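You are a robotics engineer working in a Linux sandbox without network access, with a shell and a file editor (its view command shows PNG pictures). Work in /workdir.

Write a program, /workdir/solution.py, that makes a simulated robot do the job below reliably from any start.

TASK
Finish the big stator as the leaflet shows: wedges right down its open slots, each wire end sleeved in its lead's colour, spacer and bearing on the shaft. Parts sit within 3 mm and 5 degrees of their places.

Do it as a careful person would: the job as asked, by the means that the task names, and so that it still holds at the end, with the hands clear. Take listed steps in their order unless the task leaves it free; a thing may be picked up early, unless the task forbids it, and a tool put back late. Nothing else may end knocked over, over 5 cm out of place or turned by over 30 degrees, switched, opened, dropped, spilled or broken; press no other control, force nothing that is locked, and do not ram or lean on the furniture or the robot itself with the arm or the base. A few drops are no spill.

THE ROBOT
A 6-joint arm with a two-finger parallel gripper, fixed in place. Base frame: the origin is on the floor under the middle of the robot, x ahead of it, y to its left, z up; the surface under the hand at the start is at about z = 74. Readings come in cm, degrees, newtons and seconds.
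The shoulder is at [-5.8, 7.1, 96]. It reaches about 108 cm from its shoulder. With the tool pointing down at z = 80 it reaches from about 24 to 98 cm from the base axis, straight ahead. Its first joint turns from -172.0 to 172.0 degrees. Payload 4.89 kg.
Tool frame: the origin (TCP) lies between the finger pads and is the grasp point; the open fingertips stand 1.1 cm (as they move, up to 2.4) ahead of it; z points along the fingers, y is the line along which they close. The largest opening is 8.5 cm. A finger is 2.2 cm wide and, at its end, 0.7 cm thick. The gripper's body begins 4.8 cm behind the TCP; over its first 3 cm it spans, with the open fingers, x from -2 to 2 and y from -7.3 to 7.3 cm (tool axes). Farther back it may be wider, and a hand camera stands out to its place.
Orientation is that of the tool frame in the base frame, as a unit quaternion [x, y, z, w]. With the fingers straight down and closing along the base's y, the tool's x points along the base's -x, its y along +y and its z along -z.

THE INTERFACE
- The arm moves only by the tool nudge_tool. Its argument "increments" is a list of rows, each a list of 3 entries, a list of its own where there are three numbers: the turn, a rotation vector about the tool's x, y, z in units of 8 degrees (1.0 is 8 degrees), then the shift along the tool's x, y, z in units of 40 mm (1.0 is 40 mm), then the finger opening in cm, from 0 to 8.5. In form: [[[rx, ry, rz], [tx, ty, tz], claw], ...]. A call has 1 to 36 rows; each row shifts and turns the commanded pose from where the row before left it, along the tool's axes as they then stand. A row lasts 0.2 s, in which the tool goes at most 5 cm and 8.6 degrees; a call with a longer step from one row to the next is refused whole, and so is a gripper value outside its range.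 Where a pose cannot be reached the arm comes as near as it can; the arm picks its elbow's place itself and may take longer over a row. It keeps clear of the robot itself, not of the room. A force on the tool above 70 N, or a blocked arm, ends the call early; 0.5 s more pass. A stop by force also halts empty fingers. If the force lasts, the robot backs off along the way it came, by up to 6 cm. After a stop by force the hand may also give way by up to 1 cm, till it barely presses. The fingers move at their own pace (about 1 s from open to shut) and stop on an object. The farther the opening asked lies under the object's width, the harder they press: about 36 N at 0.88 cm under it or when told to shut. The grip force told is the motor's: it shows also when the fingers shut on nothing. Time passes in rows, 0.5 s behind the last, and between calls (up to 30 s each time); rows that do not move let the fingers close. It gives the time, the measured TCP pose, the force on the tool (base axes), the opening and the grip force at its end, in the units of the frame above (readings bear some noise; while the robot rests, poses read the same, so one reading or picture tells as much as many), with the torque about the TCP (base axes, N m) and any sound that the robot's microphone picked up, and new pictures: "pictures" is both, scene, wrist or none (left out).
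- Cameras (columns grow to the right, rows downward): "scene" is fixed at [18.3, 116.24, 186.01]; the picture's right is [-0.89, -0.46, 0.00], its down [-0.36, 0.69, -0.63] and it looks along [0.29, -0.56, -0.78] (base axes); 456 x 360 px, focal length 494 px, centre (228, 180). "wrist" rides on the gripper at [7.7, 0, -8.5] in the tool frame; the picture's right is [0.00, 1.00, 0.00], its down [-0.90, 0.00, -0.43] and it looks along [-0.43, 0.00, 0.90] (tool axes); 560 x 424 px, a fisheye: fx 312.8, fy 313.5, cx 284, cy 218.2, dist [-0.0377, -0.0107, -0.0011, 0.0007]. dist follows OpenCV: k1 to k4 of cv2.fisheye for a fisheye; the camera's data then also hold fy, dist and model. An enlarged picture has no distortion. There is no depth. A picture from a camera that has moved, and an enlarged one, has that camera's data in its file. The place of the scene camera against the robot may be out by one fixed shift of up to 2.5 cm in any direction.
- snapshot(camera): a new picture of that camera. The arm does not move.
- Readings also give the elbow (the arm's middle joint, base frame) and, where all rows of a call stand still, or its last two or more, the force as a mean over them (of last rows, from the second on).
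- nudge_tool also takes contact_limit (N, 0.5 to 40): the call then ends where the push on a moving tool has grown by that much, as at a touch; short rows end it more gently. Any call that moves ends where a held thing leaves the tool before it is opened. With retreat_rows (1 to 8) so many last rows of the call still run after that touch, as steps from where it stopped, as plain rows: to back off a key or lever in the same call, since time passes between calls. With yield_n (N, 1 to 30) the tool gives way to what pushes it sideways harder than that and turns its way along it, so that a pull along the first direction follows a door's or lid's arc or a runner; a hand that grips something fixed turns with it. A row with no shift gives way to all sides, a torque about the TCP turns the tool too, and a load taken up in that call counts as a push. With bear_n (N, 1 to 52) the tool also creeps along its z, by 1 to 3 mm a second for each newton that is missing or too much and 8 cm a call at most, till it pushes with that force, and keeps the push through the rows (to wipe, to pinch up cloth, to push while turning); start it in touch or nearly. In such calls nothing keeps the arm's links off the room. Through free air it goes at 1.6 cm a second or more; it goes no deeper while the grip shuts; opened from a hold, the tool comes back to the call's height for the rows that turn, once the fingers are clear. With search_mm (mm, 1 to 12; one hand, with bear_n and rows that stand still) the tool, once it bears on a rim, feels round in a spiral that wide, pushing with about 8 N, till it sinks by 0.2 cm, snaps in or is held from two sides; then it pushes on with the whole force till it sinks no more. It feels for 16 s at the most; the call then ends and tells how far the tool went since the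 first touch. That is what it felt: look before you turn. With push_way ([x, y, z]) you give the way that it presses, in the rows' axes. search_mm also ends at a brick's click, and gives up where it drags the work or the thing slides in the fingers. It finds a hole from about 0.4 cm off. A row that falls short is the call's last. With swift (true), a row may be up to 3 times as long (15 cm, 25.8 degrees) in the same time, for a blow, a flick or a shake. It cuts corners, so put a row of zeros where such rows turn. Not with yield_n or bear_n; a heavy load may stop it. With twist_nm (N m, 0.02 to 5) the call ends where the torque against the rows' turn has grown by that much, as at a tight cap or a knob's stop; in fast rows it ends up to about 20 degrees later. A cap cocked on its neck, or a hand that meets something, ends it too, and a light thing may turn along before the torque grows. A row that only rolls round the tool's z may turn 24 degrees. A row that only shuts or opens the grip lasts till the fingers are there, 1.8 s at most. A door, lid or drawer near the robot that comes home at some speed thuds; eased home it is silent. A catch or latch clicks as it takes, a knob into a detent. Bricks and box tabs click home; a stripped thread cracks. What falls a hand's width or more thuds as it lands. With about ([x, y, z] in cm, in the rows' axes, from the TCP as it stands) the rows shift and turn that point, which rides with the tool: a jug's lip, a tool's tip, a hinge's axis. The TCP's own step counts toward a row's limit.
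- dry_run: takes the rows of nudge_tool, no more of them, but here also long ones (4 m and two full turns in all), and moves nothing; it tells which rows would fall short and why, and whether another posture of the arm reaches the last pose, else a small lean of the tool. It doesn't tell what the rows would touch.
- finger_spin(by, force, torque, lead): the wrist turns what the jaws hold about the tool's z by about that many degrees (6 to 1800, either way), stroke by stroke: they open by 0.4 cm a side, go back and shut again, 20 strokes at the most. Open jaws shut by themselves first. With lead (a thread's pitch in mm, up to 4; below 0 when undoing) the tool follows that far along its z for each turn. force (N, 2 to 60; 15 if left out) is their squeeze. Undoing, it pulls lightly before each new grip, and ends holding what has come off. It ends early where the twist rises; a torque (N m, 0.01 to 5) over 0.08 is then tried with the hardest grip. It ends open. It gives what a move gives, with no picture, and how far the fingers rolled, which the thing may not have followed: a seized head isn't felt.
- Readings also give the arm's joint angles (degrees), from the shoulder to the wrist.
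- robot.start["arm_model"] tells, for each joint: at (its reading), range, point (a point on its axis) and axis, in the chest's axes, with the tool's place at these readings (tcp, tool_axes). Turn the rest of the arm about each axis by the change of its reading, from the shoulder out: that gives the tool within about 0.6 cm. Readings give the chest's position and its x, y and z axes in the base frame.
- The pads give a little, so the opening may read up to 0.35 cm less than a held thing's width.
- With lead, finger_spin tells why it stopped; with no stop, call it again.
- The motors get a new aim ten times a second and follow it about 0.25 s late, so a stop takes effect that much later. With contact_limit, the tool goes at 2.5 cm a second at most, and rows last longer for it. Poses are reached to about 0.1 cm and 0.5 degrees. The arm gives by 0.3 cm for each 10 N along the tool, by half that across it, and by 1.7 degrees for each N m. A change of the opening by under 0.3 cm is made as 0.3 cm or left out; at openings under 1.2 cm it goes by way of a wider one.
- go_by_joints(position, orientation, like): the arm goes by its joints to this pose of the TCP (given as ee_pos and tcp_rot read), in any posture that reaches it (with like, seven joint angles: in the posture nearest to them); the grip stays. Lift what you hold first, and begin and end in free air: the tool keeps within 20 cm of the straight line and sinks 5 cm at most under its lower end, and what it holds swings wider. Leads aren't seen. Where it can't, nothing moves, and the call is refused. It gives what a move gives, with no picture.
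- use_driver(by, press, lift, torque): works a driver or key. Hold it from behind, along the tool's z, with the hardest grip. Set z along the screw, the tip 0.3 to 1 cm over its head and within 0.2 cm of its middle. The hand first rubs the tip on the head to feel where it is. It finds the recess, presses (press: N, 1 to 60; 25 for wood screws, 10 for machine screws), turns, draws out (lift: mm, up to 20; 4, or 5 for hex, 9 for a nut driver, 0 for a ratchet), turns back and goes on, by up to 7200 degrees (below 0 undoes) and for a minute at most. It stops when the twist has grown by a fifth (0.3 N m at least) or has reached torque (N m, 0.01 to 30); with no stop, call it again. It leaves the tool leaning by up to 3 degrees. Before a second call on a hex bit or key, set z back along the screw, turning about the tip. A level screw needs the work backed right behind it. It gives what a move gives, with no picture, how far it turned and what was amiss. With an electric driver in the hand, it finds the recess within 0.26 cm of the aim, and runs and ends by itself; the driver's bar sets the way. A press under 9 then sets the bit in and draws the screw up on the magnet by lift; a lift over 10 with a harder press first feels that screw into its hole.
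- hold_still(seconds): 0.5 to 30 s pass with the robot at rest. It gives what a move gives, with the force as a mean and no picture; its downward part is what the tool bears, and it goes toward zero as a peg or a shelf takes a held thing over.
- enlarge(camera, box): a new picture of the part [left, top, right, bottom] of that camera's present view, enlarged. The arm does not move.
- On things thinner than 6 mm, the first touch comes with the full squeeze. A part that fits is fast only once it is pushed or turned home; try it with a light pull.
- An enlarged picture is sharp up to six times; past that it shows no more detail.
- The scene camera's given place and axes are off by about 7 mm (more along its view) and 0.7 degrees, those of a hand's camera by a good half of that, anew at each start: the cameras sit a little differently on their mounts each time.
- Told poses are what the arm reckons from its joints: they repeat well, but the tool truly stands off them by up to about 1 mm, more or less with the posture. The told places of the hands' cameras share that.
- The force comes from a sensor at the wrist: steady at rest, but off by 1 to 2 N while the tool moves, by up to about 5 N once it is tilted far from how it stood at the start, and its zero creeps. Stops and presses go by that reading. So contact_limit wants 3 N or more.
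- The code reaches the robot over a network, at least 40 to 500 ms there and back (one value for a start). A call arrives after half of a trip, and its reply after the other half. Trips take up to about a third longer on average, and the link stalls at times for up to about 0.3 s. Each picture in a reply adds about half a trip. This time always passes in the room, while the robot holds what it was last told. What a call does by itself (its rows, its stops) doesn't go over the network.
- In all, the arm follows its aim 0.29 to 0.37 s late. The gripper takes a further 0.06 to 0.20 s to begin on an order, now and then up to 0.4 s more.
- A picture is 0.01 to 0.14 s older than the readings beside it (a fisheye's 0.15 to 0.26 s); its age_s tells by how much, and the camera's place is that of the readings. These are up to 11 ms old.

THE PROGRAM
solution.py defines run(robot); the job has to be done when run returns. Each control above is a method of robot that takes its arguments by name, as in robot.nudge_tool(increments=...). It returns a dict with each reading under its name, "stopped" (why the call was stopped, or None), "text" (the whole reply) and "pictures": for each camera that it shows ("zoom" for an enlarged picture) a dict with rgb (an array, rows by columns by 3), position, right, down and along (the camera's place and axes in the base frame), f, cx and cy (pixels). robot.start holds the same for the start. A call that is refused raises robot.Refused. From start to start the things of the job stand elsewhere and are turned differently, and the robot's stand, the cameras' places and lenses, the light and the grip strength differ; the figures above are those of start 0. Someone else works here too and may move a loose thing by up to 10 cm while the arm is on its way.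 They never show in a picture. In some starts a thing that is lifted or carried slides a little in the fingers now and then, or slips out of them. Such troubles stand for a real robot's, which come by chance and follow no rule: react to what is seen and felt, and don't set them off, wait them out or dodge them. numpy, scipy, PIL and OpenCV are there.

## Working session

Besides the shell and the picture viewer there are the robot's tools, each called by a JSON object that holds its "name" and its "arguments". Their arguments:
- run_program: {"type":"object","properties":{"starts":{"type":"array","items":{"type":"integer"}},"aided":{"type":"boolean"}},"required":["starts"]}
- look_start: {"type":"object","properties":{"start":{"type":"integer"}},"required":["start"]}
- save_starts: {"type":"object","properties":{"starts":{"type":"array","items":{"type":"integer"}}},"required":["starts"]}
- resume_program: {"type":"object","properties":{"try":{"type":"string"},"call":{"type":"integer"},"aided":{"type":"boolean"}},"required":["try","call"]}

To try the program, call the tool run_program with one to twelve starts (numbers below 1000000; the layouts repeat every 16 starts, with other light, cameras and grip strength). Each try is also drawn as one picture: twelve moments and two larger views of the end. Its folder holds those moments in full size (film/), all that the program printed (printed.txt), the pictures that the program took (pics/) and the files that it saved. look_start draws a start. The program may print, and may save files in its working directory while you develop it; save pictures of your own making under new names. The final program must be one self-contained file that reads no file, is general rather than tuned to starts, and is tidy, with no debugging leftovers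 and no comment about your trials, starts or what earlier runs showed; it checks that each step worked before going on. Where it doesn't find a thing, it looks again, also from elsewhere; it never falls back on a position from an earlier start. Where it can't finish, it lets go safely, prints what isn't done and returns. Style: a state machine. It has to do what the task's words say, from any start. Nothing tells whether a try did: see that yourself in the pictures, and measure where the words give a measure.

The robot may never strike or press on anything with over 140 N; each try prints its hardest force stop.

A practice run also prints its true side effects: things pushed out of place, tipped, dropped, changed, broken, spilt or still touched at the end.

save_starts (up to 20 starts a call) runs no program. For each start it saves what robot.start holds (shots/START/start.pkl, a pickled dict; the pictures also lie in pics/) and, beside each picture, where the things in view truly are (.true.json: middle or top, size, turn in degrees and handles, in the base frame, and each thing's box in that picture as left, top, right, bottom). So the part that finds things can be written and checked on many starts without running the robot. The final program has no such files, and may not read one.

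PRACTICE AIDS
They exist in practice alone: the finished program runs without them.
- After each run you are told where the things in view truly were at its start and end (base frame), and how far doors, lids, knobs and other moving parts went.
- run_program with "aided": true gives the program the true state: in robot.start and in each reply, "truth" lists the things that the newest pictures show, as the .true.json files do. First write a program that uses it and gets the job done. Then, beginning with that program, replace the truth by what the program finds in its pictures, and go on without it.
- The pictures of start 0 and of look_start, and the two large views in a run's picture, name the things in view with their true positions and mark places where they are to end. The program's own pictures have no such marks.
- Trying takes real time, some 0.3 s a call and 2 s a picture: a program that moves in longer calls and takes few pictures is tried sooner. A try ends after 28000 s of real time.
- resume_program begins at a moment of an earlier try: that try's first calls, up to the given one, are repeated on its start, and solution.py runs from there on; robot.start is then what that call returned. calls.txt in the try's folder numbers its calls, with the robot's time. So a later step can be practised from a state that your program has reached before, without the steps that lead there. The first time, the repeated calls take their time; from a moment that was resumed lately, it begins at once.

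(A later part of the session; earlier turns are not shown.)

```bash
cd /workdir && cat dev/p3_hand.py dev/p4_job.py dev/dbg.py
```

```text
# ---------------------------------------------------------------- the hand

def finger_reach(opening):
    """How far the fingertips stand ahead of the TCP."""
    return 2.38 - 5.7 + np.sqrt(5.7 ** 2 - (opening / 2 - 0.62) ** 2)


def hand_hull(opening):
    """Points on the outside of the fingers, the body and the camera, in the tool frame."""
    behind = np.array([0.0, 0.8, 1.6, 2.5, 4.0, 5.5, 7.2, 10.0, 13.0, 17.0, 22.0])
    wide = np.maximum(opening / 2 + np.interp(behind, [0, 1.6, 2.5, 7.2], [0.7, 0.9, 2.0, 3.1]),
                      np.interp(behind, [2.5, 7.2, 10, 17], [0, 6.0, 7.3, 5.5]))
    deep = np.interp(behind, [1.6, 7.2, 10, 13], [1.1, 2.0, 3.8, 5.0])
    points = [[i * x, j * y, finger_reach(opening) - b] for b, x, y in zip(behind, deep, wide)
              for i in (-1, 0, 1) for j in (-1, -0.5, 0.5, 1)]
    return np.array(points + [[x, y, -7.0] for x in (4.0, 6.0, 8.5, 11.0) for y in (-2.5, 0, 2.5)])


class Hand:
    """Moves the tool in the base frame and takes calibrated pictures."""

    STIFFNESS = 22.0  # N per cm along the tool
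    CAMERA_AT = np.array([7.7, 0.0, -8.37])

    def __init__(self, robot):
        self.robot = robot
        self.reply = robot.start
        self.opening = 8.5
        self.zero = 0.0
        self.mount = np.zeros(7)
        self.lens = robot.start["pictures"]["wrist"]
        self.camera = Pose(self.CAMERA_AT, self.axes.T @ View(self.lens).axes)
        self.offsets = []
        self.view(self.lens)

    @property
    def at(self):
        return np.array(self.reply["ee_pos"]) - np.mean(self.offsets, 0)

    @property
    def axes(self):
        return Rotation.from_quat(self.reply["tcp_rot"]).as_matrix()

    @property
    def pose(self):
        return Pose(self.at, self.axes)

    @property
    def yaw(self):
        return bearing_of(np.cross(self.axes[:, 1], UP))

    @property
    def lean(self):
        z = self.axes[:, 2]
        return float(np.degrees(np.arctan2(-z @ heading(self.yaw), -z[2])))

    @property
    def width(self):
        return self.reply["gripper_width"]

    @property
    def push(self):
        return self.reply["force"][2] - self.zero

    def send(self, rows, **options):
        """Runs the rows; tells whether they ran to their end."""
        for i in range(0, len(rows), 36):
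            self.reply = self.robot.nudge_tool(increments=rows[i:i + 36], **options)
            moved(self, options)  #dbg
            if self.reply["stopped"]:
                return False
        return True

    def row(self, rotvec=(0, 0, 0), shift=(0, 0, 0)):
        return [[float(a) / 8 for a in rotvec], [float(s) / 4 for s in shift], float(self.opening)]

    def travel(self, *stops, pace=3.5, **options):
        """Goes in straight lines through the stops, each (place, yaw, lean).

        The yaw turns the way that keeps the camera on the robot's side of the wrist.
        """
        at, axes, lean = self.at, self.axes, self.lean
        yaw = bearing_of(at) + wrap(self.yaw - bearing_of(at))
        rows = []
        for place, to_yaw, to_lean in stops:
            to_yaw = bearing_of(place) + wrap(to_yaw - bearing_of(place))
            swing = np.hypot(to_yaw - yaw, to_lean - lean)
            n = int(max(np.linalg.norm(place - at) / pace, swing / 7.0)) + 1
            for k in range(1, n + 1):
                then = pointing_down(yaw + (to_yaw - yaw) * k / n, lean + (to_lean - lean) * k / n)
                rotvec = Rotation.from_matrix(axes.T @ then).as_rotvec(degrees=True)
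                rows.append(self.row(rotvec, axes.T @ (place - at) / n))
                axes = then
            at, yaw, lean = place, to_yaw, to_lean
        return self.send(rows + [self.row()], **options)

    def shift(self, *legs, pace=0.5, rest=1, **options):
        """Shifts the tool by one leg after the other (base axes), `pace` cm a row."""
        rows = []
        for leg in legs:
            n = int(np.linalg.norm(leg) / pace - 1e-6) + 1
            rows += [self.row(shift=self.axes.T @ leg / n)] * n
        return self.send(rows + [self.row()] * rest, **options)

    def settle(self, goal, within=0.04):
        """Brings the TCP exactly to the goal, in free air, and takes the force there as zero.

        The joints stick on small steps, so each correction rides on the same small loop.
        """
        aside = 0.4 * heading(bearing_of(goal) + 90)
        for _ in range(6):
            self.shift(0.6 * UP + aside, goal - self.at - aside, -0.6 * UP, pace=0.4, rest=2)
            error = goal - self.at
            if np.hypot(*error[:2]) < within and abs(error[2]) < 2 * within:
                break
        self.zero = self.reply["force"][2]
        log("  settle", _ + 1, error)  #dbg

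    def press(self, height, most):
        """Lowers the TCP to the height against up to `most` newtons; tells how much way is left."""
        free = True
        for _ in range(60):
            left, before = self.at[2] - height, self.at[2]
            if left < 0.04 or self.push > most:
                break
            if free:
                free = self.shift(-UP * left, pace=0.1 if left < 1.5 else 0.2, rest=2, contact_limit=4)
            else:
                step = np.clip(min(left, (most - self.push) / self.STIFFNESS), 0.12, 0.3)
                self.shift(-UP * step, pace=0.15, rest=2)
                free = self.push < 2.5 and before - self.at[2] > 0.6 * step
            log("  press", self.at[2] - height, self.push)  #dbg
        return self.at[2] - height

    def relax(self):
        """Takes the push off what the tool rests on."""
        for _ in range(3):
            if self.push > 2:
                self.shift(UP * self.push / self.STIFFNESS, rest=2)

    def grip(self, opening):
        self.opening = opening
        self.send([self.row()])

    def viewpoint(self, target, distance, yaw, lean):
        """The stop from which the camera looks straight at the target."""
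        axes = pointing_down(yaw, lean)
        return target - axes @ self.camera(UP * distance), yaw, lean

    def view(self, picture):
        """The picture as a view. Its camera also shows how far the TCP's reading is offset."""
        view = View(picture, self.mount)
        self.offsets.append(self.reply["ee_pos"] + self.axes @ self.CAMERA_AT - view.told_at)
        shown(view, self)  #dbg
        return view

    def look(self):
        return self.view(self.robot.snapshot(camera="wrist")["pictures"]["wrist"])

    def zoom(self, points, margin=8):
        """An enlarged picture that holds these points."""
        camera = self.pose @ self.camera
        now = dict(self.lens, position=camera.at, **dict(zip(("right", "down", "along"), camera.axes.T)))
        pixels = View(now, self.mount).project(np.reshape(points, (-1, 3)))
        size = np.array(self.lens["rgb"].shape[1::-1])
        half = min(max(np.ptp(pixels, axis=0).max() / 2 + margin, 47), size.min() / 2)
        middle = np.clip((pixels.min(0) + pixels.max(0)) / 2, half, size - half)
        frame = [int(v) for v in (*(middle - half), *(middle + half))]
        return self.view(self.robot.enlarge(camera="wrist", box=frame)["pictures"]["zoom"])


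# ---------------------------------------------------------------- the job

class Retry(Exception):
    """A step didn't work; the task starts over."""


@dataclass
class Task:
    name: str
    kind: Kind
    angle: float = 0.0
    colour: str = ""
    tries: int = 0
    done: bool = False


class Job:
    """The state machine. Each state is a method that returns the next one."""

    def __init__(self, robot):
        self.robot, self.hand = robot, Hand(robot)
        self.stator = self.tint = self.leaflet = None
        self.places = {}
        self.tasks, self.task = [], None
        self.part = self.held = None

    def run(self):
        state = self.survey
        while state:
            log("STATE", state.__name__, self.task and self.task.name)  #dbg
            note(task=self.task and self.task.name, state=state.__name__, tint=self.tint, stator=self.stator, held=self.held, part=self.part)  #dbg
            try:
                state = state()
            except Retry as trouble:
                print(f"{self.task.name}: {trouble}")
                log("RETRY", trouble)  #dbg
                state = self.recover

    # ---- moving about

    @property
    def table(self):
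        return self.stator.at[2] - CORE_HEIGHT

    @property
    def cruise(self):
        """The TCP's height at which a held part clears the shaft."""
        return self.stator.at[2] + SHAFT_TOP + 6.5

    def go(self, place, yaw, lean=0.0):
        """Up, across and down to the place."""
        hand = self.hand
        high = max(self.cruise, place[2])
        stops = [(np.r_[hand.at[:2], max(high, hand.at[2])], hand.yaw, hand.lean),
                 (np.r_[place[:2], high], yaw, lean), (place, yaw, lean)]
        return hand.travel(*stops)

    def look_at(self, place, yaw=None):
        yaw = bearing_of(place) if yaw is None else yaw
        short = max(np.hypot(*place[:2]) - 86, 0)
        self.go(np.r_[place[:2], self.cruise] - short * heading(bearing_of(place)), yaw, -1.5 * short)
        return self.hand.look()

    def clearance(self, points, but=None):
        """The least distance from the points to the things on the table."""
        def from_body(side, top):
            return np.maximum(side, top).min()

        own = self.stator.inverse()(points)
        r = np.hypot(own[:, 0], own[:, 1])
        gaps = [from_body(r - radius, own[:, 2] - top) for radius, top in
                ((10.5, 0.8 - CORE_HEIGHT), (CORE_R + 0.5, 1.6), (4.7, 4.0), (0.8, SHAFT_TOP))]
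        if self.leaflet:
            x, y, z = self.leaflet.inverse()(points).T
            gaps.append(from_body(abs(y) - 24, 0.45 * z - 0.89 * x))
        for thing, pose in self.places.items():
            x, y, z = pose.inverse()(points).T
            if thing is but:
                continue
            if isinstance(thing, Block):
                for inset, top in ((0.0, BLOCK_HEIGHT), (1.6, 5.0)):
                    side = np.maximum(abs(x) - thing.size[0] / 2, abs(y) - thing.size[1] / 2)
                    gaps.append(from_body(side + inset, z - top))
            else:
                gaps.append(from_body(np.hypot(x, y) - thing.width / 2, z - thing.height))
        return min(gaps)

    # ---- finding things

    def spot(self, view, thing, centre, half):
        find = find_block if isinstance(thing, Block) else find_ring
        return find(view, self.tint, np.r_[centre[:2], self.table], half, thing)

    def locate(self, thing):
        """Looks where the thing was last seen, then all over the table."""
        lookouts = [self.stator([x, y, 0]) for x in (2, -18) for y in (-22, 22, -40, 40, 0)]
        for lookout in [None] * (thing in self.places) + lookouts:
            if lookout is not None:
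                pose = self.spot(self.look_at(lookout), thing, lookout, 26)
                if not pose:
                    continue
                self.places[thing] = pose
            for swing in (0, 40):
                last = self.places[thing].at
                view = self.look_at(last, bearing_of(last) + swing)
                pose = self.spot(view, thing, last, 22)
                if pose and isinstance(thing, Block):
                    pose = fit_block(view, pose, thing)
                if pose:
                    self.places[thing] = pose
                    return pose
        raise Retry(f"can't find the {thing.name}")

    def see_stator(self, near):
        """The stator as the camera sees it from here, which takes out the arm's own error."""
        slots = [t.angle for t in self.tasks if t.kind is WEDGE and not t.done]
        own, outward = stator_edges(slots)
        close = np.linalg.norm((self.stator(own) - near)[:, :2], axis=1) < 7
        own, outward = own[close], outward[close]
        view = self.hand.zoom(self.stator(own))

        def edges(view, pose):
            return own, level_normals(view, pose(own), outward @ pose.axes.T)[1]

        pose, share = fit(view, grey(view.rgb), edges, self.stator, [0.1, 0.1, 0, 0, 0, 0], (0.15, 0.08, 0.05), 4)
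        log("  stator", pose.at - self.stator.at, share, len(own))  #dbg
        return pose if share * len(own) > 20 else self.stator

    # ---- states

    def survey(self):
        hand = self.hand
        rough = find_stator(View(self.robot.start["pictures"]["scene"]), np.array([45, 0, 81.0]), 90)
        azimuth = bearing_of(rough)
        hand.travel(hand.viewpoint(rough, 40, azimuth, 8))
        overview = hand.look()
        rough = find_stator(overview, rough, 15) - UP * 0.55
        views = []
        for yaw, lean, distance in ((0, 10, 28), (-80, 0, 26), (0, -20, 28), (80, 0, 26)):
            hand.travel(hand.viewpoint(rough + UP, distance, azimuth + yaw, lean))
            views.append(hand.zoom(np.vstack([circle(rough, 7.3, 12)[0], rough + UP * 9])))
        self.stator, hand.mount = calibrate(views, rough)
        overview.correct(hand.mount)
        self.tint = table_hue(overview, self.stator)
        self.leaflet = find_leaflet(overview, self.tint, self.stator)
        for thing in (WEDGE_BLOCK, PEG_BLOCK, SPACER, BEARING):
            pose = self.spot(overview, thing, self.stator.at, 45)
            if pose:
                self.places[thing] = pose
        self.tasks = [Task(f"wedge at {a} degrees", WEDGE, a) for a in SLOT_ORDER]
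        self.tasks += [Task("spacer", SPACER), Task("bearing", BEARING)]
        self.tasks += [Task(f"{c} sleeve", SLEEVE, a, c) for c, a in (("blue", 155), ("red", 105), ("black", 255), ("yellow", 205))]
        return self.choose

    def choose(self):
        self.task = next((t for t in self.tasks if not t.done and t.tries < 3), None)
        if self.task is None:
            return self.park
        self.task.tries += 1
        return self.find

    def find(self):
        kind = self.task.kind
        if kind in (SPACER, BEARING):
            self.part = self.locate(kind)
            return self.pick
        block = WEDGE_BLOCK if kind is WEDGE else PEG_BLOCK
        pose = self.locate(block)
        view = self.hand.zoom(pose(box(*block.size, 0, 5)))
        pose = fit_block(view, pose, block) or pose
        scores = []
        for stand in block.stands:
            at = pose(stand)
            hue, light = colour_along(view, self.tint, at + UP * (kind.height - 1.4), at + UP * (kind.height - 0.3))
            wood = colour_along(view, self.tint, pose([stand[0], stand[1] + 1.2, 1.6]), pose([stand[0], stand[1] - 1.2, 1.6]))
            log("  stand", stand, hue, light, *wood)  #dbg
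            scores.append(wood[0][0] - hue[0] if kind is WEDGE else -np.linalg.norm(hue - COLOURS[self.task.colour]))
        self.part = Pose(pose(block.stands[np.argmax(scores)]), pose.axes)
        return self.pick

    def pick(self):
        hand, kind, part = self.hand, self.task.kind, self.part
        grasp = UP * (kind.height - kind.held + finger_reach(kind.width))
        azimuth = bearing_of(part.at)
        lean = -np.interp(np.hypot(*part.at[:2]), [88, 100], [0, 15])
        if kind in (WEDGE, SLEEVE):
            yaws = part.yaw + np.arange(0, 360, 180)
            yaw = min(yaws, key=lambda y: abs(wrap(y - azimuth)))
        else:
            def merit(yaw):
                gap = self.clearance(Pose(part.at + grasp, pointing_down(yaw, lean))(hand_hull(kind.opening)), kind)
                return min(gap, 2.0) - 0.005 * abs(yaw - azimuth)
            yaw = max(azimuth + np.arange(-110, 111, 10), key=merit)
            log("  yaw", yaw, merit(yaw))  #dbg
        grasp = UP * (kind.height - kind.held) - pointing_down(yaw, lean)[:, 2] * finger_reach(kind.width)
        hand.opening = kind.opening
        self.go(part.at + grasp + UP * (kind.held + 1.5), yaw, lean)
        part = level(part.at, yaw)
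        view = hand.zoom(part(box(kind.width + 0.6, kind.width + 0.6, 0, kind.height)))
        image = grey(view.rgb) if kind in (SPACER, BEARING) else view.rgb
        part, share = fit(view, image, only(kind.edges, lambda z: z > kind.height - 1.0), part, [0.3, 0.3, 0, 0, 0, 0], (0.3, 0.2, 0.1, 0.05), 3)
        log("  part", part.at, part.at - self.part.at, share)  #dbg
        hand.settle(part.at + grasp + UP * (kind.held + 0.4), 0.04)
        if not hand.shift(-UP * (kind.held + 0.4), pace=0.3, contact_limit=5):
            raise Retry("the fingers met something")
        hand.grip(0)
        if abs(hand.width - kind.width) > 0.2:
            raise Retry("it isn't in the fingers")
        self.held = hand.pose.inverse() @ part
        hand.shift(UP * 3.0, pace=0.3)
        self.see_held()
        self.places.pop(kind, None)
        return self.carry

    def see_held(self):
        hand, kind = self.hand, self.task.kind
        guess = hand.pose @ self.held
        view = hand.zoom(guess(box(kind.width + 0.6, kind.width + 0.6, 0, kind.height)))
        image = grey(view.rgb) if kind in (SPACER, BEARING) else view.rgb
        spread = [0.1, 0.1, 0, 0, 0, 0] if kind in (WEDGE, SLEEVE) else [0.1, 0.1, 0.05, 0.5, 0.5, 0]
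        pose, share = fit(view, image, only(kind.edges, lambda z: (z < 0.8) | (kind.height < 2)), guess, spread, (0.15, 0.1, 0.05), 3)
        log("  held", guess.inverse() @ pose, share, hand.width)  #dbg
        self.held = hand.pose.inverse() @ pose

    def target(self, stator):
        """The mouth at which the part goes in, how deep it goes, and the tool's yaw there."""
        task = self.task
        azimuth = bearing_of(stator.at)
        if task.kind is WEDGE:
            yaw = min((stator.yaw + task.angle + s for s in (-90, 90)), key=lambda y: abs(wrap(y - azimuth)))
            return stator(SLOT_R * heading(task.angle)), 2.15, yaw
        if task.kind is SLEEVE:
            yaw = stator.yaw + task.angle + 180
            return stator(WIRE_R * heading(task.angle) + UP * WIRE_TIP), WIRE_TIP - WIRE_FOOT, yaw
        return stator(UP * SHAFT_TOP), SHAFT_TOP - (1.25 if task.kind is SPACER else 2.25), stator.yaw

    def carry(self):
        hand = self.hand
        mouth, depth, yaw = self.target(self.stator)
        up = self.held.axes[:, 2]
        lean = np.degrees(np.arctan2(up[0], -up[2]))
        offset = pointing_down(yaw, lean) @ self.held.at
        self.go(mouth + UP * 2.0 - offset, yaw, lean)
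        if abs(hand.width - self.task.kind.width) > 0.2:
            raise Retry("it slipped out")
        return self.insert

    def insert(self):
        hand, kind = self.hand, self.task.kind
        mouth, depth, _ = self.target(self.see_stator(hand.at))
        self.see_held()
        offset = hand.axes @ self.held.at
        hand.settle(mouth + UP * 0.3 - offset)

        level_with_mouth = mouth[2] - offset[2]
        if hand.press(level_with_mouth - 0.45, 11) > 0.15:
            raise Retry("it doesn't go in")
        left = hand.press(level_with_mouth - (0.75 if kind in (WEDGE, BEARING) else depth + 0.1), 13 if kind in (WEDGE, BEARING) else 5)
        log("  inserted", left)  #dbg
        hand.relax()
        hand.zoom(hand.pose(self.held(box(kind.width + 0.6, kind.width + 0.6, 0, kind.height))))  #dbg
        hand.grip(kind.width + 1.0)
        hand.shift(UP * (kind.held + 0.8))
        self.mouth = mouth
        return self.seat if kind in (WEDGE, BEARING) else self.verify

    def seat(self):
        hand = self.hand
        hand.opening = 0
        yaw = self.stator.yaw + self.task.angle + 180
        home = self.mouth + UP * (1.07 + finger_reach(0)) - 0.5 * heading(yaw)
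        if self.task.kind is BEARING:
            hand.opening, yaw = 1.8, hand.yaw
            home = self.mouth + UP * (3.55 - SHAFT_TOP + finger_reach(1.8))
        above = np.r_[home[:2], hand.at[2]]
        hand.travel((above + UP * 2, hand.yaw, 0), (above + UP * 2, yaw, 0), (above, yaw, 0))
        hand.settle(above, 0.06)
        left = hand.press(home[2], 48)
        if hand.push < 40:
            hand.shift(-UP * 0.3, pace=0.15, rest=2)
        log("  seated", left, hand.at[2] - home[2], hand.push)  #dbg
        hand.shift(UP * 3)
        return self.verify

    def verify(self):
        self.hand.shift(UP * 2, pace=1)
        self.hand.zoom([self.mouth, self.mouth - UP * (7 if self.task.kind in (SPACER, BEARING) else 3)], 20)
        self.task.done = True
        return self.choose

    def recover(self):
        self.hand.look()
        self.hand.zoom(self.hand.pose(box(3, 3, 0, 5)))
        return None

    def park(self):
        self.look_at(self.stator.at)
        self.hand.zoom(circle(self.stator.at, 7.5, 12)[0])
        return None


def run(robot):
    Job(robot).run()


# ---- development only
import pickle, sys as _sys
np.set_printoptions(precision=2, suppress=True, linewidth=220)
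_LOG = []; _N = [0]; _CTX = {}
def _f(a):
    if isinstance(a, (float, np.floating)): return '%.2f' % a
    if isinstance(a, Pose): return '%s/%s' % (a.at, Rotation.from_matrix(a.axes).as_rotvec(degrees=True).round(1))
    if isinstance(a, list): return str(np.array(a))
    return str(a)
def log(*a):
    with open('log.txt', 'a') as f: f.write(' '.join(_f(x) for x in a) + '\n')
def moved(h, options):
    r = h.reply
    extra = [l for l in r['text'].split('\n') if l and not l.startswith("stops so far") and l.split(':')[0] not in ('time_s','ee_pos','tcp_rot','force','mean force','wrist_torque','gripper_width','finger_force','joint angles','elbow','chest position','chest axes',"joints allow a turn about the tool's z of")]
    log('     .', '%.0f' % r['time_s'], h.at, 'y%.1f l%.1f' % (h.yaw, h.lean), 'F', np.array(r['force']), 'w', r['gripper_width'], options or '', ' | '.join(extra).replace("the force on the tool changed by as much as was asked; the commanded pose now lies on the row's line","CONTACT")[:110])
def shown(v, h):
    _N[0] += 1; name = 'v%03d' % _N[0]
    who = _sys._getframe(3).f_code.co_name
    ok, jpg = cv2.imencode('.png', v.rgb[:, :, ::-1])
    pic = {k: x for k, x in v.picture.items() if k != 'rgb'}
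    pickle.dump(dict(pic=pic, png=jpg, mount=h.mount, who=who, last={k: x for k, x in h.reply.items() if k not in ('pictures', 'arm_model')}, at=h.at, ctx=dict(_CTX)), open(name + '.pkl', 'wb'))
    log('     #', name, who)
    return v
def note(**k):
    for key, x in k.items(): _CTX[key] = (x.at, x.axes) if isinstance(x, Pose) else x
```

```bash
cd /workdir && ls runs | tail -20 && cat dev/load.py dev/show.py dev/brief.py && ls runs/019_start16 | head -30 && python3 dev/brief.py runs/019_start16 | tail -80
```

```text
009_start13
009_start14
009_start15
009_start8
009_start9
010_start0
011_start0
012_start0
013_start0
014_start0
015_start0
016_start0
017_start0
018_start0
019_start16
019_start17
019_start18
019_start19
019_start20
019_start21
import pickle,sys,glob,os,time
exec(''.join(open('/workdir/dev/'+f).read() for f in ('p1_vision.py','p2_parts.py','p3_hand.py')))
sys.path.insert(0,'/workdir/dev'); from mont import mont
np.set_printoptions(precision=2,suppress=True,linewidth=200)
def log(*a): pass
def load(f):
    d=pickle.load(open(f,'rb')); d['pic']['rgb']=cv2.imdecode(d['png'],1)[:,:,::-1].copy()
    v=View(d['pic'],d['mount']); v.d=d; v.who=d['who']; v.ctx={k:(Pose(*x) if isinstance(x,tuple) else x) for k,x in d['ctx'].items()}
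    v.tool=Pose(d.get('at',d['last']['ee_pos']),Rotation.from_quat(d['last']['tcp_rot']).as_matrix()); v.name=f
    return v
def views(run,who=None,task=None,state=None):
    for f in sorted(glob.glob(run+'/v*.pkl')):
        d=pickle.load(open(f,'rb'))
        if (who is None or d['who'] in who) and (task is None or task in (d['ctx'].get('task') or '')) and (state is None or d['ctx'].get('state') in state): yield load(f)
def bgr(v): return v.rgb[:,:,::-1].copy()
def dots(im,px,c=(0,0,255),r=1):
    for u in np.reshape(px,(-1,2)): cv2.circle(im,(int((u[0]-.5)*16),int((u[1]-.5)*16)),r*16,c,-1,cv2.LINE_AA,4)
def label(im,t): cv2.putText(im,t,(4,16),0,.55,(0,0,0),3); cv2.putText(im,t,(4,16),0,.55,(255,255,255),1); return im
# show.py run cols size who[,who] [task] | show.py run cols size n1,n2..
exec(open('/workdir/dev/load.py').read())
run,cols,size,who=sys.argv[1:5]
V=[load('%s/v%03d.pkl'%(run,int(n))) for n in who.split(',')] if who[0].isdigit() else list(views(run,who.split(','),sys.argv[5] if len(sys.argv)>5 else None))
mont('/workdir/m.png',[label(bgr(v),v.name[-8:-4]+' '+v.who+' '+str(v.ctx.get('task'))) for v in V],int(cols),int(size) or None)
import sys,re
o='';
for l in open(sys.argv[1]+'/log.txt'):
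    l=l.rstrip()
    if l.startswith('     ') or 'stand' in l or 'block' in l: continue
    if l.startswith('STATE'):
        w=l.split()
        if w[1]=='find': o+='\n'+' '.join(w[2:5])+':'
        elif w[1] not in('choose','carry'): o+=' |'+w[1]
    elif 'press' in l: w=l.split(); o+=' %s:%.0f'%(w[1],float(w[2]))
    elif 'settle' in l: o+=' s'+l.split()[1]
    else: o+=' '+re.sub(r'\s+',' ',l.strip().replace('/[0. 0. 0.]','')).replace('[ ','[').replace(' ]',']')
print(o)
calls.txt
film
film.png
log.txt
pics
printed.txt
solution.py
v001.pkl
v002.pkl
v003.pkl
v004.pkl
v005.pkl
v006.pkl
v007.pkl
v008.pkl
v009.pkl
v010.pkl
v011.pkl
v012.pkl
v013.pkl
v014.pkl
v015.pkl
v016.pkl
v017.pkl
v018.pkl
v019.pkl
v020.pkl
v021.pkl
v022.pkl
v023.pkl
 |survey calibrated [64.45 46.39 80.35 -0.06] [-0.27 -0.13 -0.45 -0.27 -0.21 0.06 0.36] [0.11 0.17 0.17 0.26] 0.06 find spacer 1.00 [77.65 39.31 74.85] find bearing 0.39 [69.61 28.51 75.15]
wedge at 60: |pick part [53.43 62.18 74.45] [0.02 0.02 0.] 0.95 s1 held [-0.03 -0.03 -0.] 0.75 0.29 |insert stator [-0.02 -0.03 0.] 0.62 111 held [0.02 0.04 0.] 0.75 0.29 s1 0.18:2 0.09:4 0.04:5 0.03:5 0.14:8 0.03:8 inserted 0.03 |seat s1 1.54:0 1.52:5 1.38:8 1.10:9 0.78:10 0.50:8 0.23:9 0.08:10 0.08:12 0.07:15 0.07:17 0.07:18 0.07:21 0.06:22 0.06:24 0.06:28 0.06:30 0.06:32 0.05:33 0.05:35 0.05:38 0.05:40 0.05:42 0.05:44 0.05:46 0.05:48 0.04:52 seated 0.04 0.04 51.50 |verify
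wedge at 90: |pick part [58.43 61.6 74.45] [0.03 -0.23 0.] 0.39 s1 held [-0.06 0. 0.] 0.82 0.29 |insert stator [-0.01 -0.03 0.] 0.85 110 held [0. 0. 0.] 0.82 0.29 s2 0.13:2 0.03:3 0.11:5 -0.03:5 inserted -0.03 |seat s1 1.44:-0 1.42:5 1.21:7 0.90:7 0.58:6 0.37:8 0.06:8 0.05:9 0.05:11 0.05:13 0.04:17 0.04:18 0.04:20 0.03:22 seated 0.03 0.03 27.80 |verify
wedge at 120: |pick part [58.91 65.03 74.45] [0.29 -0.12 0.] 0.51 s1 held [-0.22 0.01 0.] 0.61 0.29 RETRY it slipped out |recover
```

```bash
cd /workdir && for s in 16 17 18 19 20 21; do echo == $s; grep -E "held|RETRY" runs/019_start$s/log.txt; done
```

```text
== 16
     # v010 see_held
  held [-0.03 -0.03 -0.  ]/[0. 0. 0.] 0.75 0.29
     # v012 see_held
  held [0.02 0.04 0.  ]/[0. 0. 0.] 0.75 0.29
     # v018 see_held
  held [-0.06  0.    0.  ]/[0. 0. 0.] 0.82 0.29
     # v020 see_held
  held [0. 0. 0.]/[0. 0. 0.] 0.82 0.29
     # v026 see_held
  held [-0.22  0.01  0.  ]/[0. 0. 0.] 0.61 0.29
     . 205 [61.38 52.19 91.25] y30.3 l-0.1 F [ 0.6  0.8 -0.5] w 0.00  heard: thud | stopped in row 11: the held thing left the tool; the commanded pose is now the measured one
RETRY it slipped out
== 17
     # v010 see_held
  held [-0.04  0.03  0.  ]/[0. 0. 0.] 0.73 0.30
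     # v012 see_held
  held [ 0.06 -0.02  0.  ]/[0. 0. 0.] 0.73 0.30
     # v018 see_held
  held [-0.07 -0.    0.  ]/[0. 0. 0.] 0.77 0.30
     # v020 see_held
  held [ 0.05 -0.01  0.  ]/[0. 0. 0.] 0.77 0.30
     # v026 see_held
  held [-0.14 -0.03  0.  ]/[0. 0. 0.] 0.67 0.30
     # v028 see_held
  held [-0.13  0.04  0.  ]/[0. 0. 0.] 0.95 0.30
     # v034 see_held
  held [-0.07 -0.02  0.  ]/[0. 0. 0.] 0.80 0.30
     # v036 see_held
  held [ 0.03 -0.03  0.  ]/[0. 0. 0.] 0.77 0.30
     # v042 see_held
  held [-0.02 -0.01  0.  ]/[0. 0. 0.] 0.75 0.30
     # v044 see_held
  held [0.01 0.02 0.  ]/[0. 0. 0.] 0.73 0.30
     # v050 see_held
  held [-0.04 -0.01  0.  ]/[0. 0. 0.] 0.90 0.30
     # v052 see_held
  held [0.   0.04 0.  ]/[0. 0. 0.] 0.78 0.30
     # v058 see_held
  held [-0.11 -0.06  0.  ]/[0. 0. 0.] 0.71 0.30
     # v060 see_held
  held [-0.05 -0.01  0.  ]/[0. 0. 0.] 0.96 0.30
     # v066 see_held
  held [-0.05 -0.    0.  ]/[0. 0. 0.] 0.86 0.30
     # v068 see_held
  held [ 0.03 -0.02 -0.  ]/[0. 0. 0.] 0.86 0.30
     # v073 see_held
  held [0.01 0.02 0.01]/[-0.  -0.1 -0. ] 0.70 2.26
     # v075 see_held
  held [ 0.02 -0.03 -0.01]/[ 0.2 -0.5  0. ] 0.51 2.26
RETRY it isn't in the fingers
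== 18
     # v012 see_held
  held [-0.06 -0.03  0.  ]/[0. 0. 0.] 0.68 0.29
     # v014 see_held
  held [0.04 0.01 0.  ]/[0. 0. 0.] 0.68 0.29
     # v020 see_held
  held [-0.04 -0.01  0.  ]/[0. 0. 0.] 0.71 0.29
     # v022 see_held
  held [ 0.02 -0.    0.  ]/[0. 0. 0.] 1.00 0.29
     # v028 see_held
  held [-0.07  0.03  0.  ]/[0. 0. 0.] 0.84 0.29
     # v030 see_held
  held [-0.07  0.01  0.  ]/[0. 0. 0.] 0.86 0.29
     . 270 [67.83 60.79 81.03] y20.1 l-4.1 F [-0.1 -0.5 -0.2] w 0.00  stopped in row 7: the held thing left the tool; the commanded pose is now the measured one
     # v036 see_held
  held [-0.07  0.07  0.  ]/[0. 0. 0.] 0.78 0.00
RETRY it slipped out
== 19
     # v010 see_held
  held [-0.03  0.01  0.  ]/[0. 0. 0.] 0.70 0.28
     # v012 see_held
  held [ 0.02  0.   -0.  ]/[0. 0. 0.] 0.73 0.28
     # v018 see_held
  held [-0.07  0.07  0.  ]/[0. 0. 0.] 0.75 0.28
     # v020 see_held
  held [ 0.01  0.04 -0.  ]/[0. 0. 0.] 0.75 0.28
     # v026 see_held
  held [-0.02 -0.    0.  ]/[0. 0. 0.] 0.75 0.28
     # v028 see_held
  held [-0.03  0.05 -0.  ]/[0. 0. 0.] 0.66 0.28
     # v034 see_held
  held [-0.05  0.02  0.  ]/[0. 0. 0.] 0.70 0.28
     # v036 see_held
  held [ 0.04 -0.04  0.  ]/[0. 0. 0.] 0.73 0.28
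     # v042 see_held
  held [-0.07  0.02  0.  ]/[0. 0. 0.] 0.73 0.28
     # v044 see_held
  held [0.08 0.01 0.  ]/[0. 0. 0.] 0.63 0.28
     # v050 see_held
  held [-0. -0.  0.]/[0. 0. 0.] 1.00 0.28
     # v052 see_held
  held [-0.01 -0.04  0.  ]/[0. 0. 0.] 0.71 0.28
     # v058 see_held
  held [-0.02  0.01  0.  ]/[0. 0. 0.] 0.68 0.28
     # v060 see_held
  held [-0.01 -0.01  0.  ]/[0. 0. 0.] 0.70 0.28
     # v066 see_held
  held [-0.08  0.06  0.  ]/[0. 0. 0.] 0.70 0.28
     # v068 see_held
  held [-0.01 -0.03  0.  ]/[0. 0. 0.] 0.70 0.28
     # v073 see_held
  held [ 0.03  0.04 -0.03]/[ 0.  -0.5 -0. ] 0.65 2.28
     # v075 see_held
  held [ 0.06 -0.02 -0.03]/[-0.4 -0.3  0. ] 0.52 2.28
     # v080 see_held
  held [ 0.03 -0.02 -0.03]/[-0.  -0.2 -0. ] 0.84 4.20
     # v082 see_held
  held [-0.02 -0.02 -0.04]/[-0.1  0.   0. ] 0.86 4.20
     . 846 [64.56 31.58 86.9 ] y0.1 l-0.1 F [-1.4  0.3 -0.7] w 1.84  stopped in row 6: the held thing left the tool; the commanded pose is now the measured one
     # v088 see_held
  held [0.05 0.05 0.  ]/[0. 0. 0.] 0.65 0.56
     # v090 see_held
  held [ 0.04 -0.    0.  ]/[0. 0. 0.] 1.00 0.56
     # v096 see_held
  held [ 0.05 -0.02  0.  ]/[0. 0. 0.] 0.65 0.56
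     # v098 see_held
  held [0.04 0.05 0.  ]/[0. 0. 0.] 0.98 0.56
     # v104 see_held
  held [ 0.05 -0.03  0.  ]/[0. 0. 0.] 0.65 0.56
     # v106 see_held
  held [0.04 0.03 0.  ]/[0. 0. 0.] 0.54 0.56
     # v112 see_held
  held [0.1  0.05 0.  ]/[0. 0. 0.] 0.65 0.56
     # v114 see_held
  held [-0.05  0.    0.  ]/[0. 0. 0.] 0.96 0.56
== 20
     # v010 see_held
  held [ 0.01 -0.03  0.  ]/[0. 0. 0.] 0.73 0.27
     # v012 see_held
  held [-0.04 -0.06  0.  ]/[0. 0. 0.] 0.73 0.27
     # v018 see_held
  held [-0.09  0.02  0.  ]/[0. 0. 0.] 0.77 0.27
     # v020 see_held
  held [ 0.05 -0.03 -0.  ]/[0. 0. 0.] 0.70 0.27
     # v026 see_held
  held [-0.06 -0.03  0.  ]/[0. 0. 0.] 0.73 0.27
     # v028 see_held
  held [-0.01  0.05  0.  ]/[0. 0. 0.] 0.66 0.27
     # v034 see_held
  held [-0.03 -0.02  0.  ]/[0. 0. 0.] 0.77 0.27
     # v036 see_held
  held [-0.03  0.    0.  ]/[0. 0. 0.] 0.75 0.27
     # v042 see_held
  held [-0.05 -0.05  0.  ]/[0. 0. 0.] 0.75 0.27
     # v044 see_held
  held [ 0.04  0.04 -0.  ]/[0. 0. 0.] 0.70 0.27
     # v050 see_held
  held [-0.04  0.03  0.  ]/[0. 0. 0.] 0.77 0.27
     # v052 see_held
  held [0.04 0.02 0.  ]/[0. 0. 0.] 0.64 0.27
     # v058 see_held
  held [-0.04 -0.03  0.  ]/[0. 0. 0.] 0.75 0.27
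     # v060 see_held
  held [ 0.02 -0.02  0.  ]/[0. 0. 0.] 0.75 0.27
     # v066 see_held
  held [-0.1  -0.05  0.  ]/[0. 0. 0.] 0.80 0.27
     # v068 see_held
  held [ 0.06 -0.06  0.  ]/[0. 0. 0.] 0.80 0.27
     # v073 see_held
  held [ 0.04 -0.02  0.02]/[-0.1 -0.4  0. ] 0.70 2.27
     # v075 see_held
  held [ 0.22 -0.02 -0.19]/[ 0.3 -1.8  0. ] 0.58 2.27
     # v080 see_held
  held [ 0.03 -0.02  0.01]/[ 0.  -0.9 -0. ] 0.76 4.08
     # v082 see_held
  held [ 0.02 -0.03 -0.01]/[-0.1 -0.1 -0. ] 0.78 4.08
     # v088 see_held
  held [0.05 0.02 0.  ]/[0. 0. 0.] 0.65 0.57
     # v090 see_held
  held [-0.   -0.06  0.  ]/[0. 0. 0.] 1.00 0.57
     # v096 see_held
  held [ 0.02 -0.04  0.  ]/[0. 0. 0.] 0.69 0.57
     # v098 see_held
  held [ 0.03 -0.05  0.  ]/[0. 0. 0.] 0.96 0.57
     # v104 see_held
  held [ 0.1  -0.02  0.  ]/[0. 0. 0.] 0.67 0.57
     # v106 see_held
  held [0.   0.04 0.  ]/[0. 0. 0.] 0.87 0.57
     # v112 see_held
  held [ 0.16 -0.06  0.  ]/[0. 0. 0.] 0.67 0.57
     # v114 see_held
  held [-0.01 -0.04  0.  ]/[0. 0. 0.] 0.87 0.57
== 21
     # v010 see_held
  held [-0.06 -0.02  0.  ]/[0. 0. 0.] 1.00 0.27
     # v012 see_held
  held [0.03 0.04 0.  ]/[0. 0. 0.] 1.00 0.27
     # v018 see_held
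  held [-0.03 -0.01  0.  ]/[0. 0. 0.] 1.00 0.27
     # v020 see_held
  held [ 0.02 -0.02  0.  ]/[0. 0. 0.] 0.97 0.27
     # v026 see_held
  held [0.01 0.   0.  ]/[0. 0. 0.] 1.00 0.27
     # v028 see_held
  held [-0.02 -0.04 -0.  ]/[0. 0. 0.] 1.00 0.27
     # v034 see_held
  held [-0.01  0.    0.  ]/[0. 0. 0.] 1.00 0.27
     # v036 see_held
  held [0. 0. 0.]/[0. 0. 0.] 1.00 0.27
     # v042 see_held
  held [-0.05  0.    0.  ]/[0. 0. 0.] 1.00 0.27
     # v044 see_held
  held [-0.02 -0.12  0.  ]/[0. 0. 0.] 1.00 0.27
     # v050 see_held
  held [-0.01  0.02  0.  ]/[0. 0. 0.] 1.00 0.27
     # v052 see_held
  held [-0.14 -0.13 -0.  ]/[0. 0. 0.] 0.72 0.27
     # v058 see_held
  held [-0.03  0.04  0.  ]/[0. 0. 0.] 1.00 0.27
     # v060 see_held
  held [-0.02  0.02  0.  ]/[0. 0. 0.] 1.00 0.27
     # v066 see_held
  held [0.01 0.01 0.  ]/[0. 0. 0.] 1.00 0.27
     # v068 see_held
  held [ 0.    0.03 -0.  ]/[0. 0. 0.] 1.00 0.27
     # v073 see_held
  held [-0.02 -0.02  0.14]/[ 1.3 -0.3  0. ] 0.50 2.27
     # v075 see_held
  held [ 0.1   0.05 -0.06]/[-0.5  0.5  0. ] 0.41 2.27
     # v080 see_held
  held [ 0.07 -0.   -0.05]/[-0.  -0.3  0. ] 0.86 4.08
     # v082 see_held
  held [-0.   -0.03  0.02]/[-0.  -0.1 -0. ] 0.90 4.08
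     # v088 see_held
  held [ 0.04 -0.    0.  ]/[0. 0. 0.] 0.71 0.57
     # v090 see_held
  held [0.03 0.05 0.  ]/[0. 0. 0.] 0.90 0.57
     # v096 see_held
  held [ 0.09 -0.03  0.  ]/[0. 0. 0.] 0.71 0.57
     # v098 see_held
  held [-0.09  0.08  0.  ]/[0. 0. 0.] 0.96 0.57
     # v104 see_held
  held [ 0.09 -0.03  0.  ]/[0. 0. 0.] 0.65 0.57
     # v106 see_held
  held [-0.08 -0.06  0.  ]/[0. 0. 0.] 0.54 0.57
     # v112 see_held
  held [ 0.17 -0.03  0.  ]/[0. 0. 0.] 0.71 0.57
     # v114 see_held
  held [ 0.01 -0.06 -0.  ]/[0. 0. 0.] 0.88 0.57
```

```bash
cd /workdir && tail -45 runs/019_start16/log.txt; echo; tail -32 runs/019_start18/log.txt; cat runs/019_start16/printed.txt; ls runs/019_start16/film runs/019_start16/pics | head -60
```

```text
     . 175 [64.48 53.5  83.81] y-89.9 l-0.1 F [-3.  -2.5 18.2] w 0.00  
  press 0.04 18.50
     . 176 [64.48 53.5  83.81] y-89.9 l-0.1 F [-4.1 -3.2 19.9] w 0.00  
  press 0.04 20.20
     . 178 [64.48 53.5  83.8 ] y-89.9 l-0.1 F [-4.2 -3.5 21.8] w 0.00  
  press 0.03 22.10
     . 179 [64.48 53.5  83.8 ] y-89.8 l-0.2 F [-5.5 -4.1 27.5] w 0.00  
  seated 0.03 0.03 27.80
     . 181 [64.46 53.51 85.24] y-89.8 l-0.1 F [ 0.1 -0.5  0.5] w 0.00  
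STATE verify wedge at 90 degrees
     . 183 [64.44 53.49 87.26] y-89.8 l-0.1 F [ 0.1 -0.3  0.5] w 0.00  
     # v022 verify
STATE choose wedge at 90 degrees
STATE find wedge at 120 degrees
     . 189 [55.13 65.99 95.32] y50.2 l-2.4 F [1.4 0.1 0.2] w 0.00  
     # v023 look_at
  find wedge block 0.97
  fit wedge block [56.19 67.04 73.85] 176.06 0.55
     # v024 find
  fit wedge block [56.25 67.12 73.85] 176.07 0.80
  stand [-2.5 -5.4  0.6] [0.24 0.24] 126.20 [0.31 0.28] 162.15
  stand [-2.5 -1.8  0.6] [0.23 0.24] 128.78 [0.3  0.27] 171.78
  stand [-2.5  1.8  0.6] [0.14 0.06] 213.74 [0.29 0.28] 174.39
  stand [-2.5  5.4  0.6] [0.27 0.25] 179.52 [0.26 0.26] 184.42
  stand [ 2.5 -5.4  0.6] [0.23 0.21] 133.02 [0.31 0.24] 141.47
  stand [ 2.5 -1.8  0.6] [0.23 0.22] 132.74 [0.34 0.25] 151.34
  stand [2.5 1.8 0.6] [0.21 0.2 ] 141.57 [0.33 0.23] 158.93
  stand [2.5 5.4 0.6] [0.44 0.38] 70.80 [0.32 0.23] 169.47
STATE pick wedge at 120 degrees
     . 193 [58.65 65.23 81.48] y-4.2 l-0.2 F [ 0.4 -0.5  0.2] w 1.61  
     # v025 pick
  part [58.91 65.03 74.45] [ 0.29 -0.12  0.  ] 0.51
     . 196 [58.9  65.01 80.4 ] y-4.2 l-0.2 F [0.  0.1 0.3] w 1.61  
  settle 1 [0.01 0.02 0.01]
     . 198 [58.87 65.03 79.02] y-4.2 l-0.2 F [-0.1 -0.6  0.5] w 1.61 {'contact_limit': 5} 
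     . 199 [58.87 65.04 79.03] y-4.2 l-0.2 F [-0.1  0.1  0.6] w 0.29  
     . 202 [58.87 65.04 81.96] y-4.2 l-0.2 F [ 1.1 -0.9 -0.1] w 0.29  
     # v026 see_held
  held [-0.22  0.01  0.  ]/[0. 0. 0.] 0.61 0.29
STATE carry wedge at 120 degrees
     . 205 [61.38 52.19 91.25] y30.3 l-0.1 F [ 0.6  0.8 -0.5] w 0.00  heard: thud | stopped in row 11: the held thing left the tool; the commanded pose is now the measured one
RETRY it slipped out
STATE recover wedge at 120 degrees
     # v027 recover
     # v028 recover

  fit wedge block [72.17 56.58 73.99] 19.83 0.81
     # v034 find
  fit wedge block [72.13 56.66 73.99] 19.94 0.87
  stand [-2.5 -5.4  0.6] [0.37 0.32] 140.31 [0.37 0.32] 130.26
  stand [-2.5 -1.8  0.6] [0.36 0.3 ] 144.01 [0.38 0.31] 135.17
  stand [-2.5  1.8  0.6] [0.29 0.27] 94.14 [0.32 0.29] 138.54
  stand [-2.5  5.4  0.6] [0.17 0.08] 185.79 [0.32 0.29] 141.37
  stand [ 2.5 -5.4  0.6] [0.35 0.3 ] 162.36 [0.33 0.31] 165.70
  stand [ 2.5 -1.8  0.6] [0.23 0.17] 142.78 [0.34 0.32] 160.39
  stand [2.5 1.8 0.6] [0.26 0.23] 116.66 [0.32 0.31] 163.85
  stand [2.5 5.4 0.6] [0.31 0.3 ] 97.18 [0.35 0.3 ] 161.55
STATE pick wedge at 270 degrees
     . 252 [67.78 60.85 81.66] y20.1 l-4.0 F [-0.6 -0.3  0.3] w 1.60  
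     # v035 pick
  part [68.02 60.82 74.59] [ 0.08 -0.07  0.  ] 0.75
     . 255 [67.83 60.78 80.63] y20.1 l-4.0 F [ 0.2 -0.6  0.2] w 1.60  
     . 257 [67.84 60.81 80.54] y20.1 l-4.0 F [-0.2 -0.3  0.4] w 1.60  
     . 260 [67.88 60.82 80.49] y20.1 l-4.0 F [-0.3 -0.4  0.3] w 1.60  
     . 262 [67.93 60.72 80.56] y20.1 l-4.0 F [-0.4  0.1  0.5] w 1.60  
     . 264 [67.83 60.78 80.51] y20.1 l-4.0 F [-0.1 -0.8  0.1] w 1.60  
  settle 5 [ 0.03 -0.02  0.03]
     . 266 [67.82 60.81 79.09] y20.1 l-4.0 F [-0.2 -0.3  0.3] w 1.60 {'contact_limit': 5} 
     . 268 [67.82 60.81 79.1 ] y20.1 l-4.0 F [-0.1 -0.5  0.5] w 0.29  
     . 270 [67.83 60.79 81.03] y20.1 l-4.1 F [-0.1 -0.5 -0.2] w 0.00  stopped in row 7: the held thing left the tool; the commanded pose is now the measured one
     # v036 see_held
  held [-0.07  0.07  0.  ]/[0. 0. 0.] 0.78 0.00
STATE carry wedge at 270 degrees
     . 275 [69.38 24.92 86.92] y0.2 l-4.0 F [-0.2 -0.3  0.5] w 0.00  
RETRY it slipped out
STATE recover wedge at 270 degrees
     # v037 recover
     # v038 recover
wedge at 120 degrees: it slipped out
runs/019_start16/film:
00_0s.png
01_22s.png
02_35s.png
03_54s.png
04_69s.png
05_87s.png
06_98s.png
07_122s.png
08_137s.png
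09_163s.png
10_181s.png
11_205s.png

runs/019_start16/pics:
000_scene.json
000_scene.png
000_wrist.json
000_wrist.png
002_wrist.json
002_wrist.png
005_zoom.json
005_zoom.png
007_zoom.json
007_zoom.png
010_zoom.json
010_zoom.png
012_zoom.json
012_zoom.png
015_wrist.json
015_wrist.png
016_zoom.json
016_zoom.png
018_zoom.json
018_zoom.png
025_zoom.json
025_zoom.png
027_zoom.json
027_zoom.png
028_zoom.json
028_zoom.png
041_zoom.json
041_zoom.png
083_zoom.json
083_zoom.png
086_wrist.json
086_wrist.png
087_zoom.json
087_zoom.png
089_zoom.json
089_zoom.png
095_zoom.json
095_zoom.png
098_zoom.json
098_zoom.png
099_zoom.json
099_zoom.png
109_zoom.json
109_zoom.png
135_zoom.json
```

View /workdir/runs/019_start16/film.png

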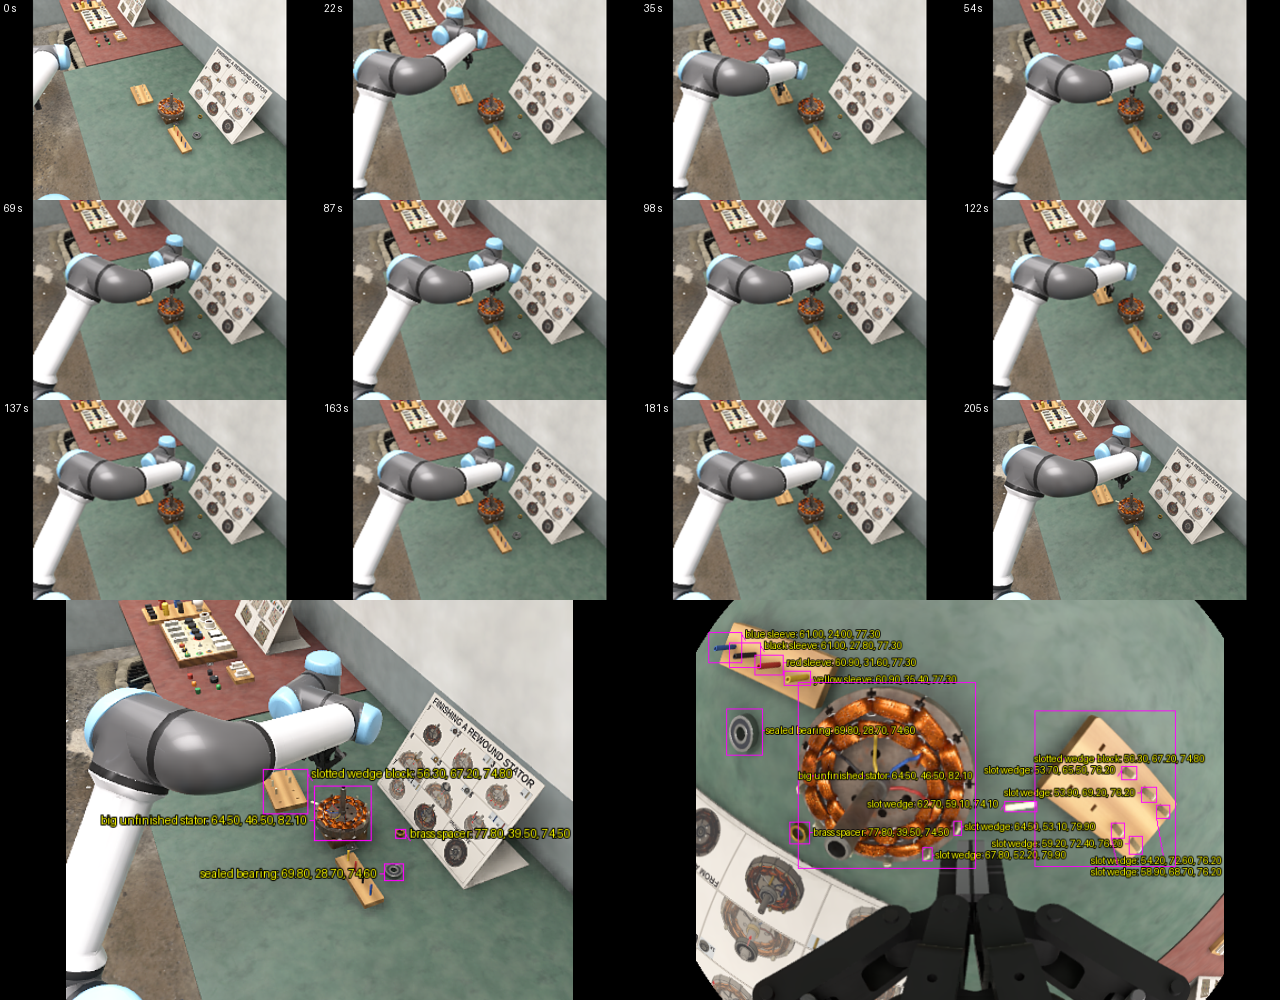

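```bash
cd /workdir && python3 dev/show.py runs/019_start18 3 420 33,34,35,36,37,38
```

```text
(no output)
```

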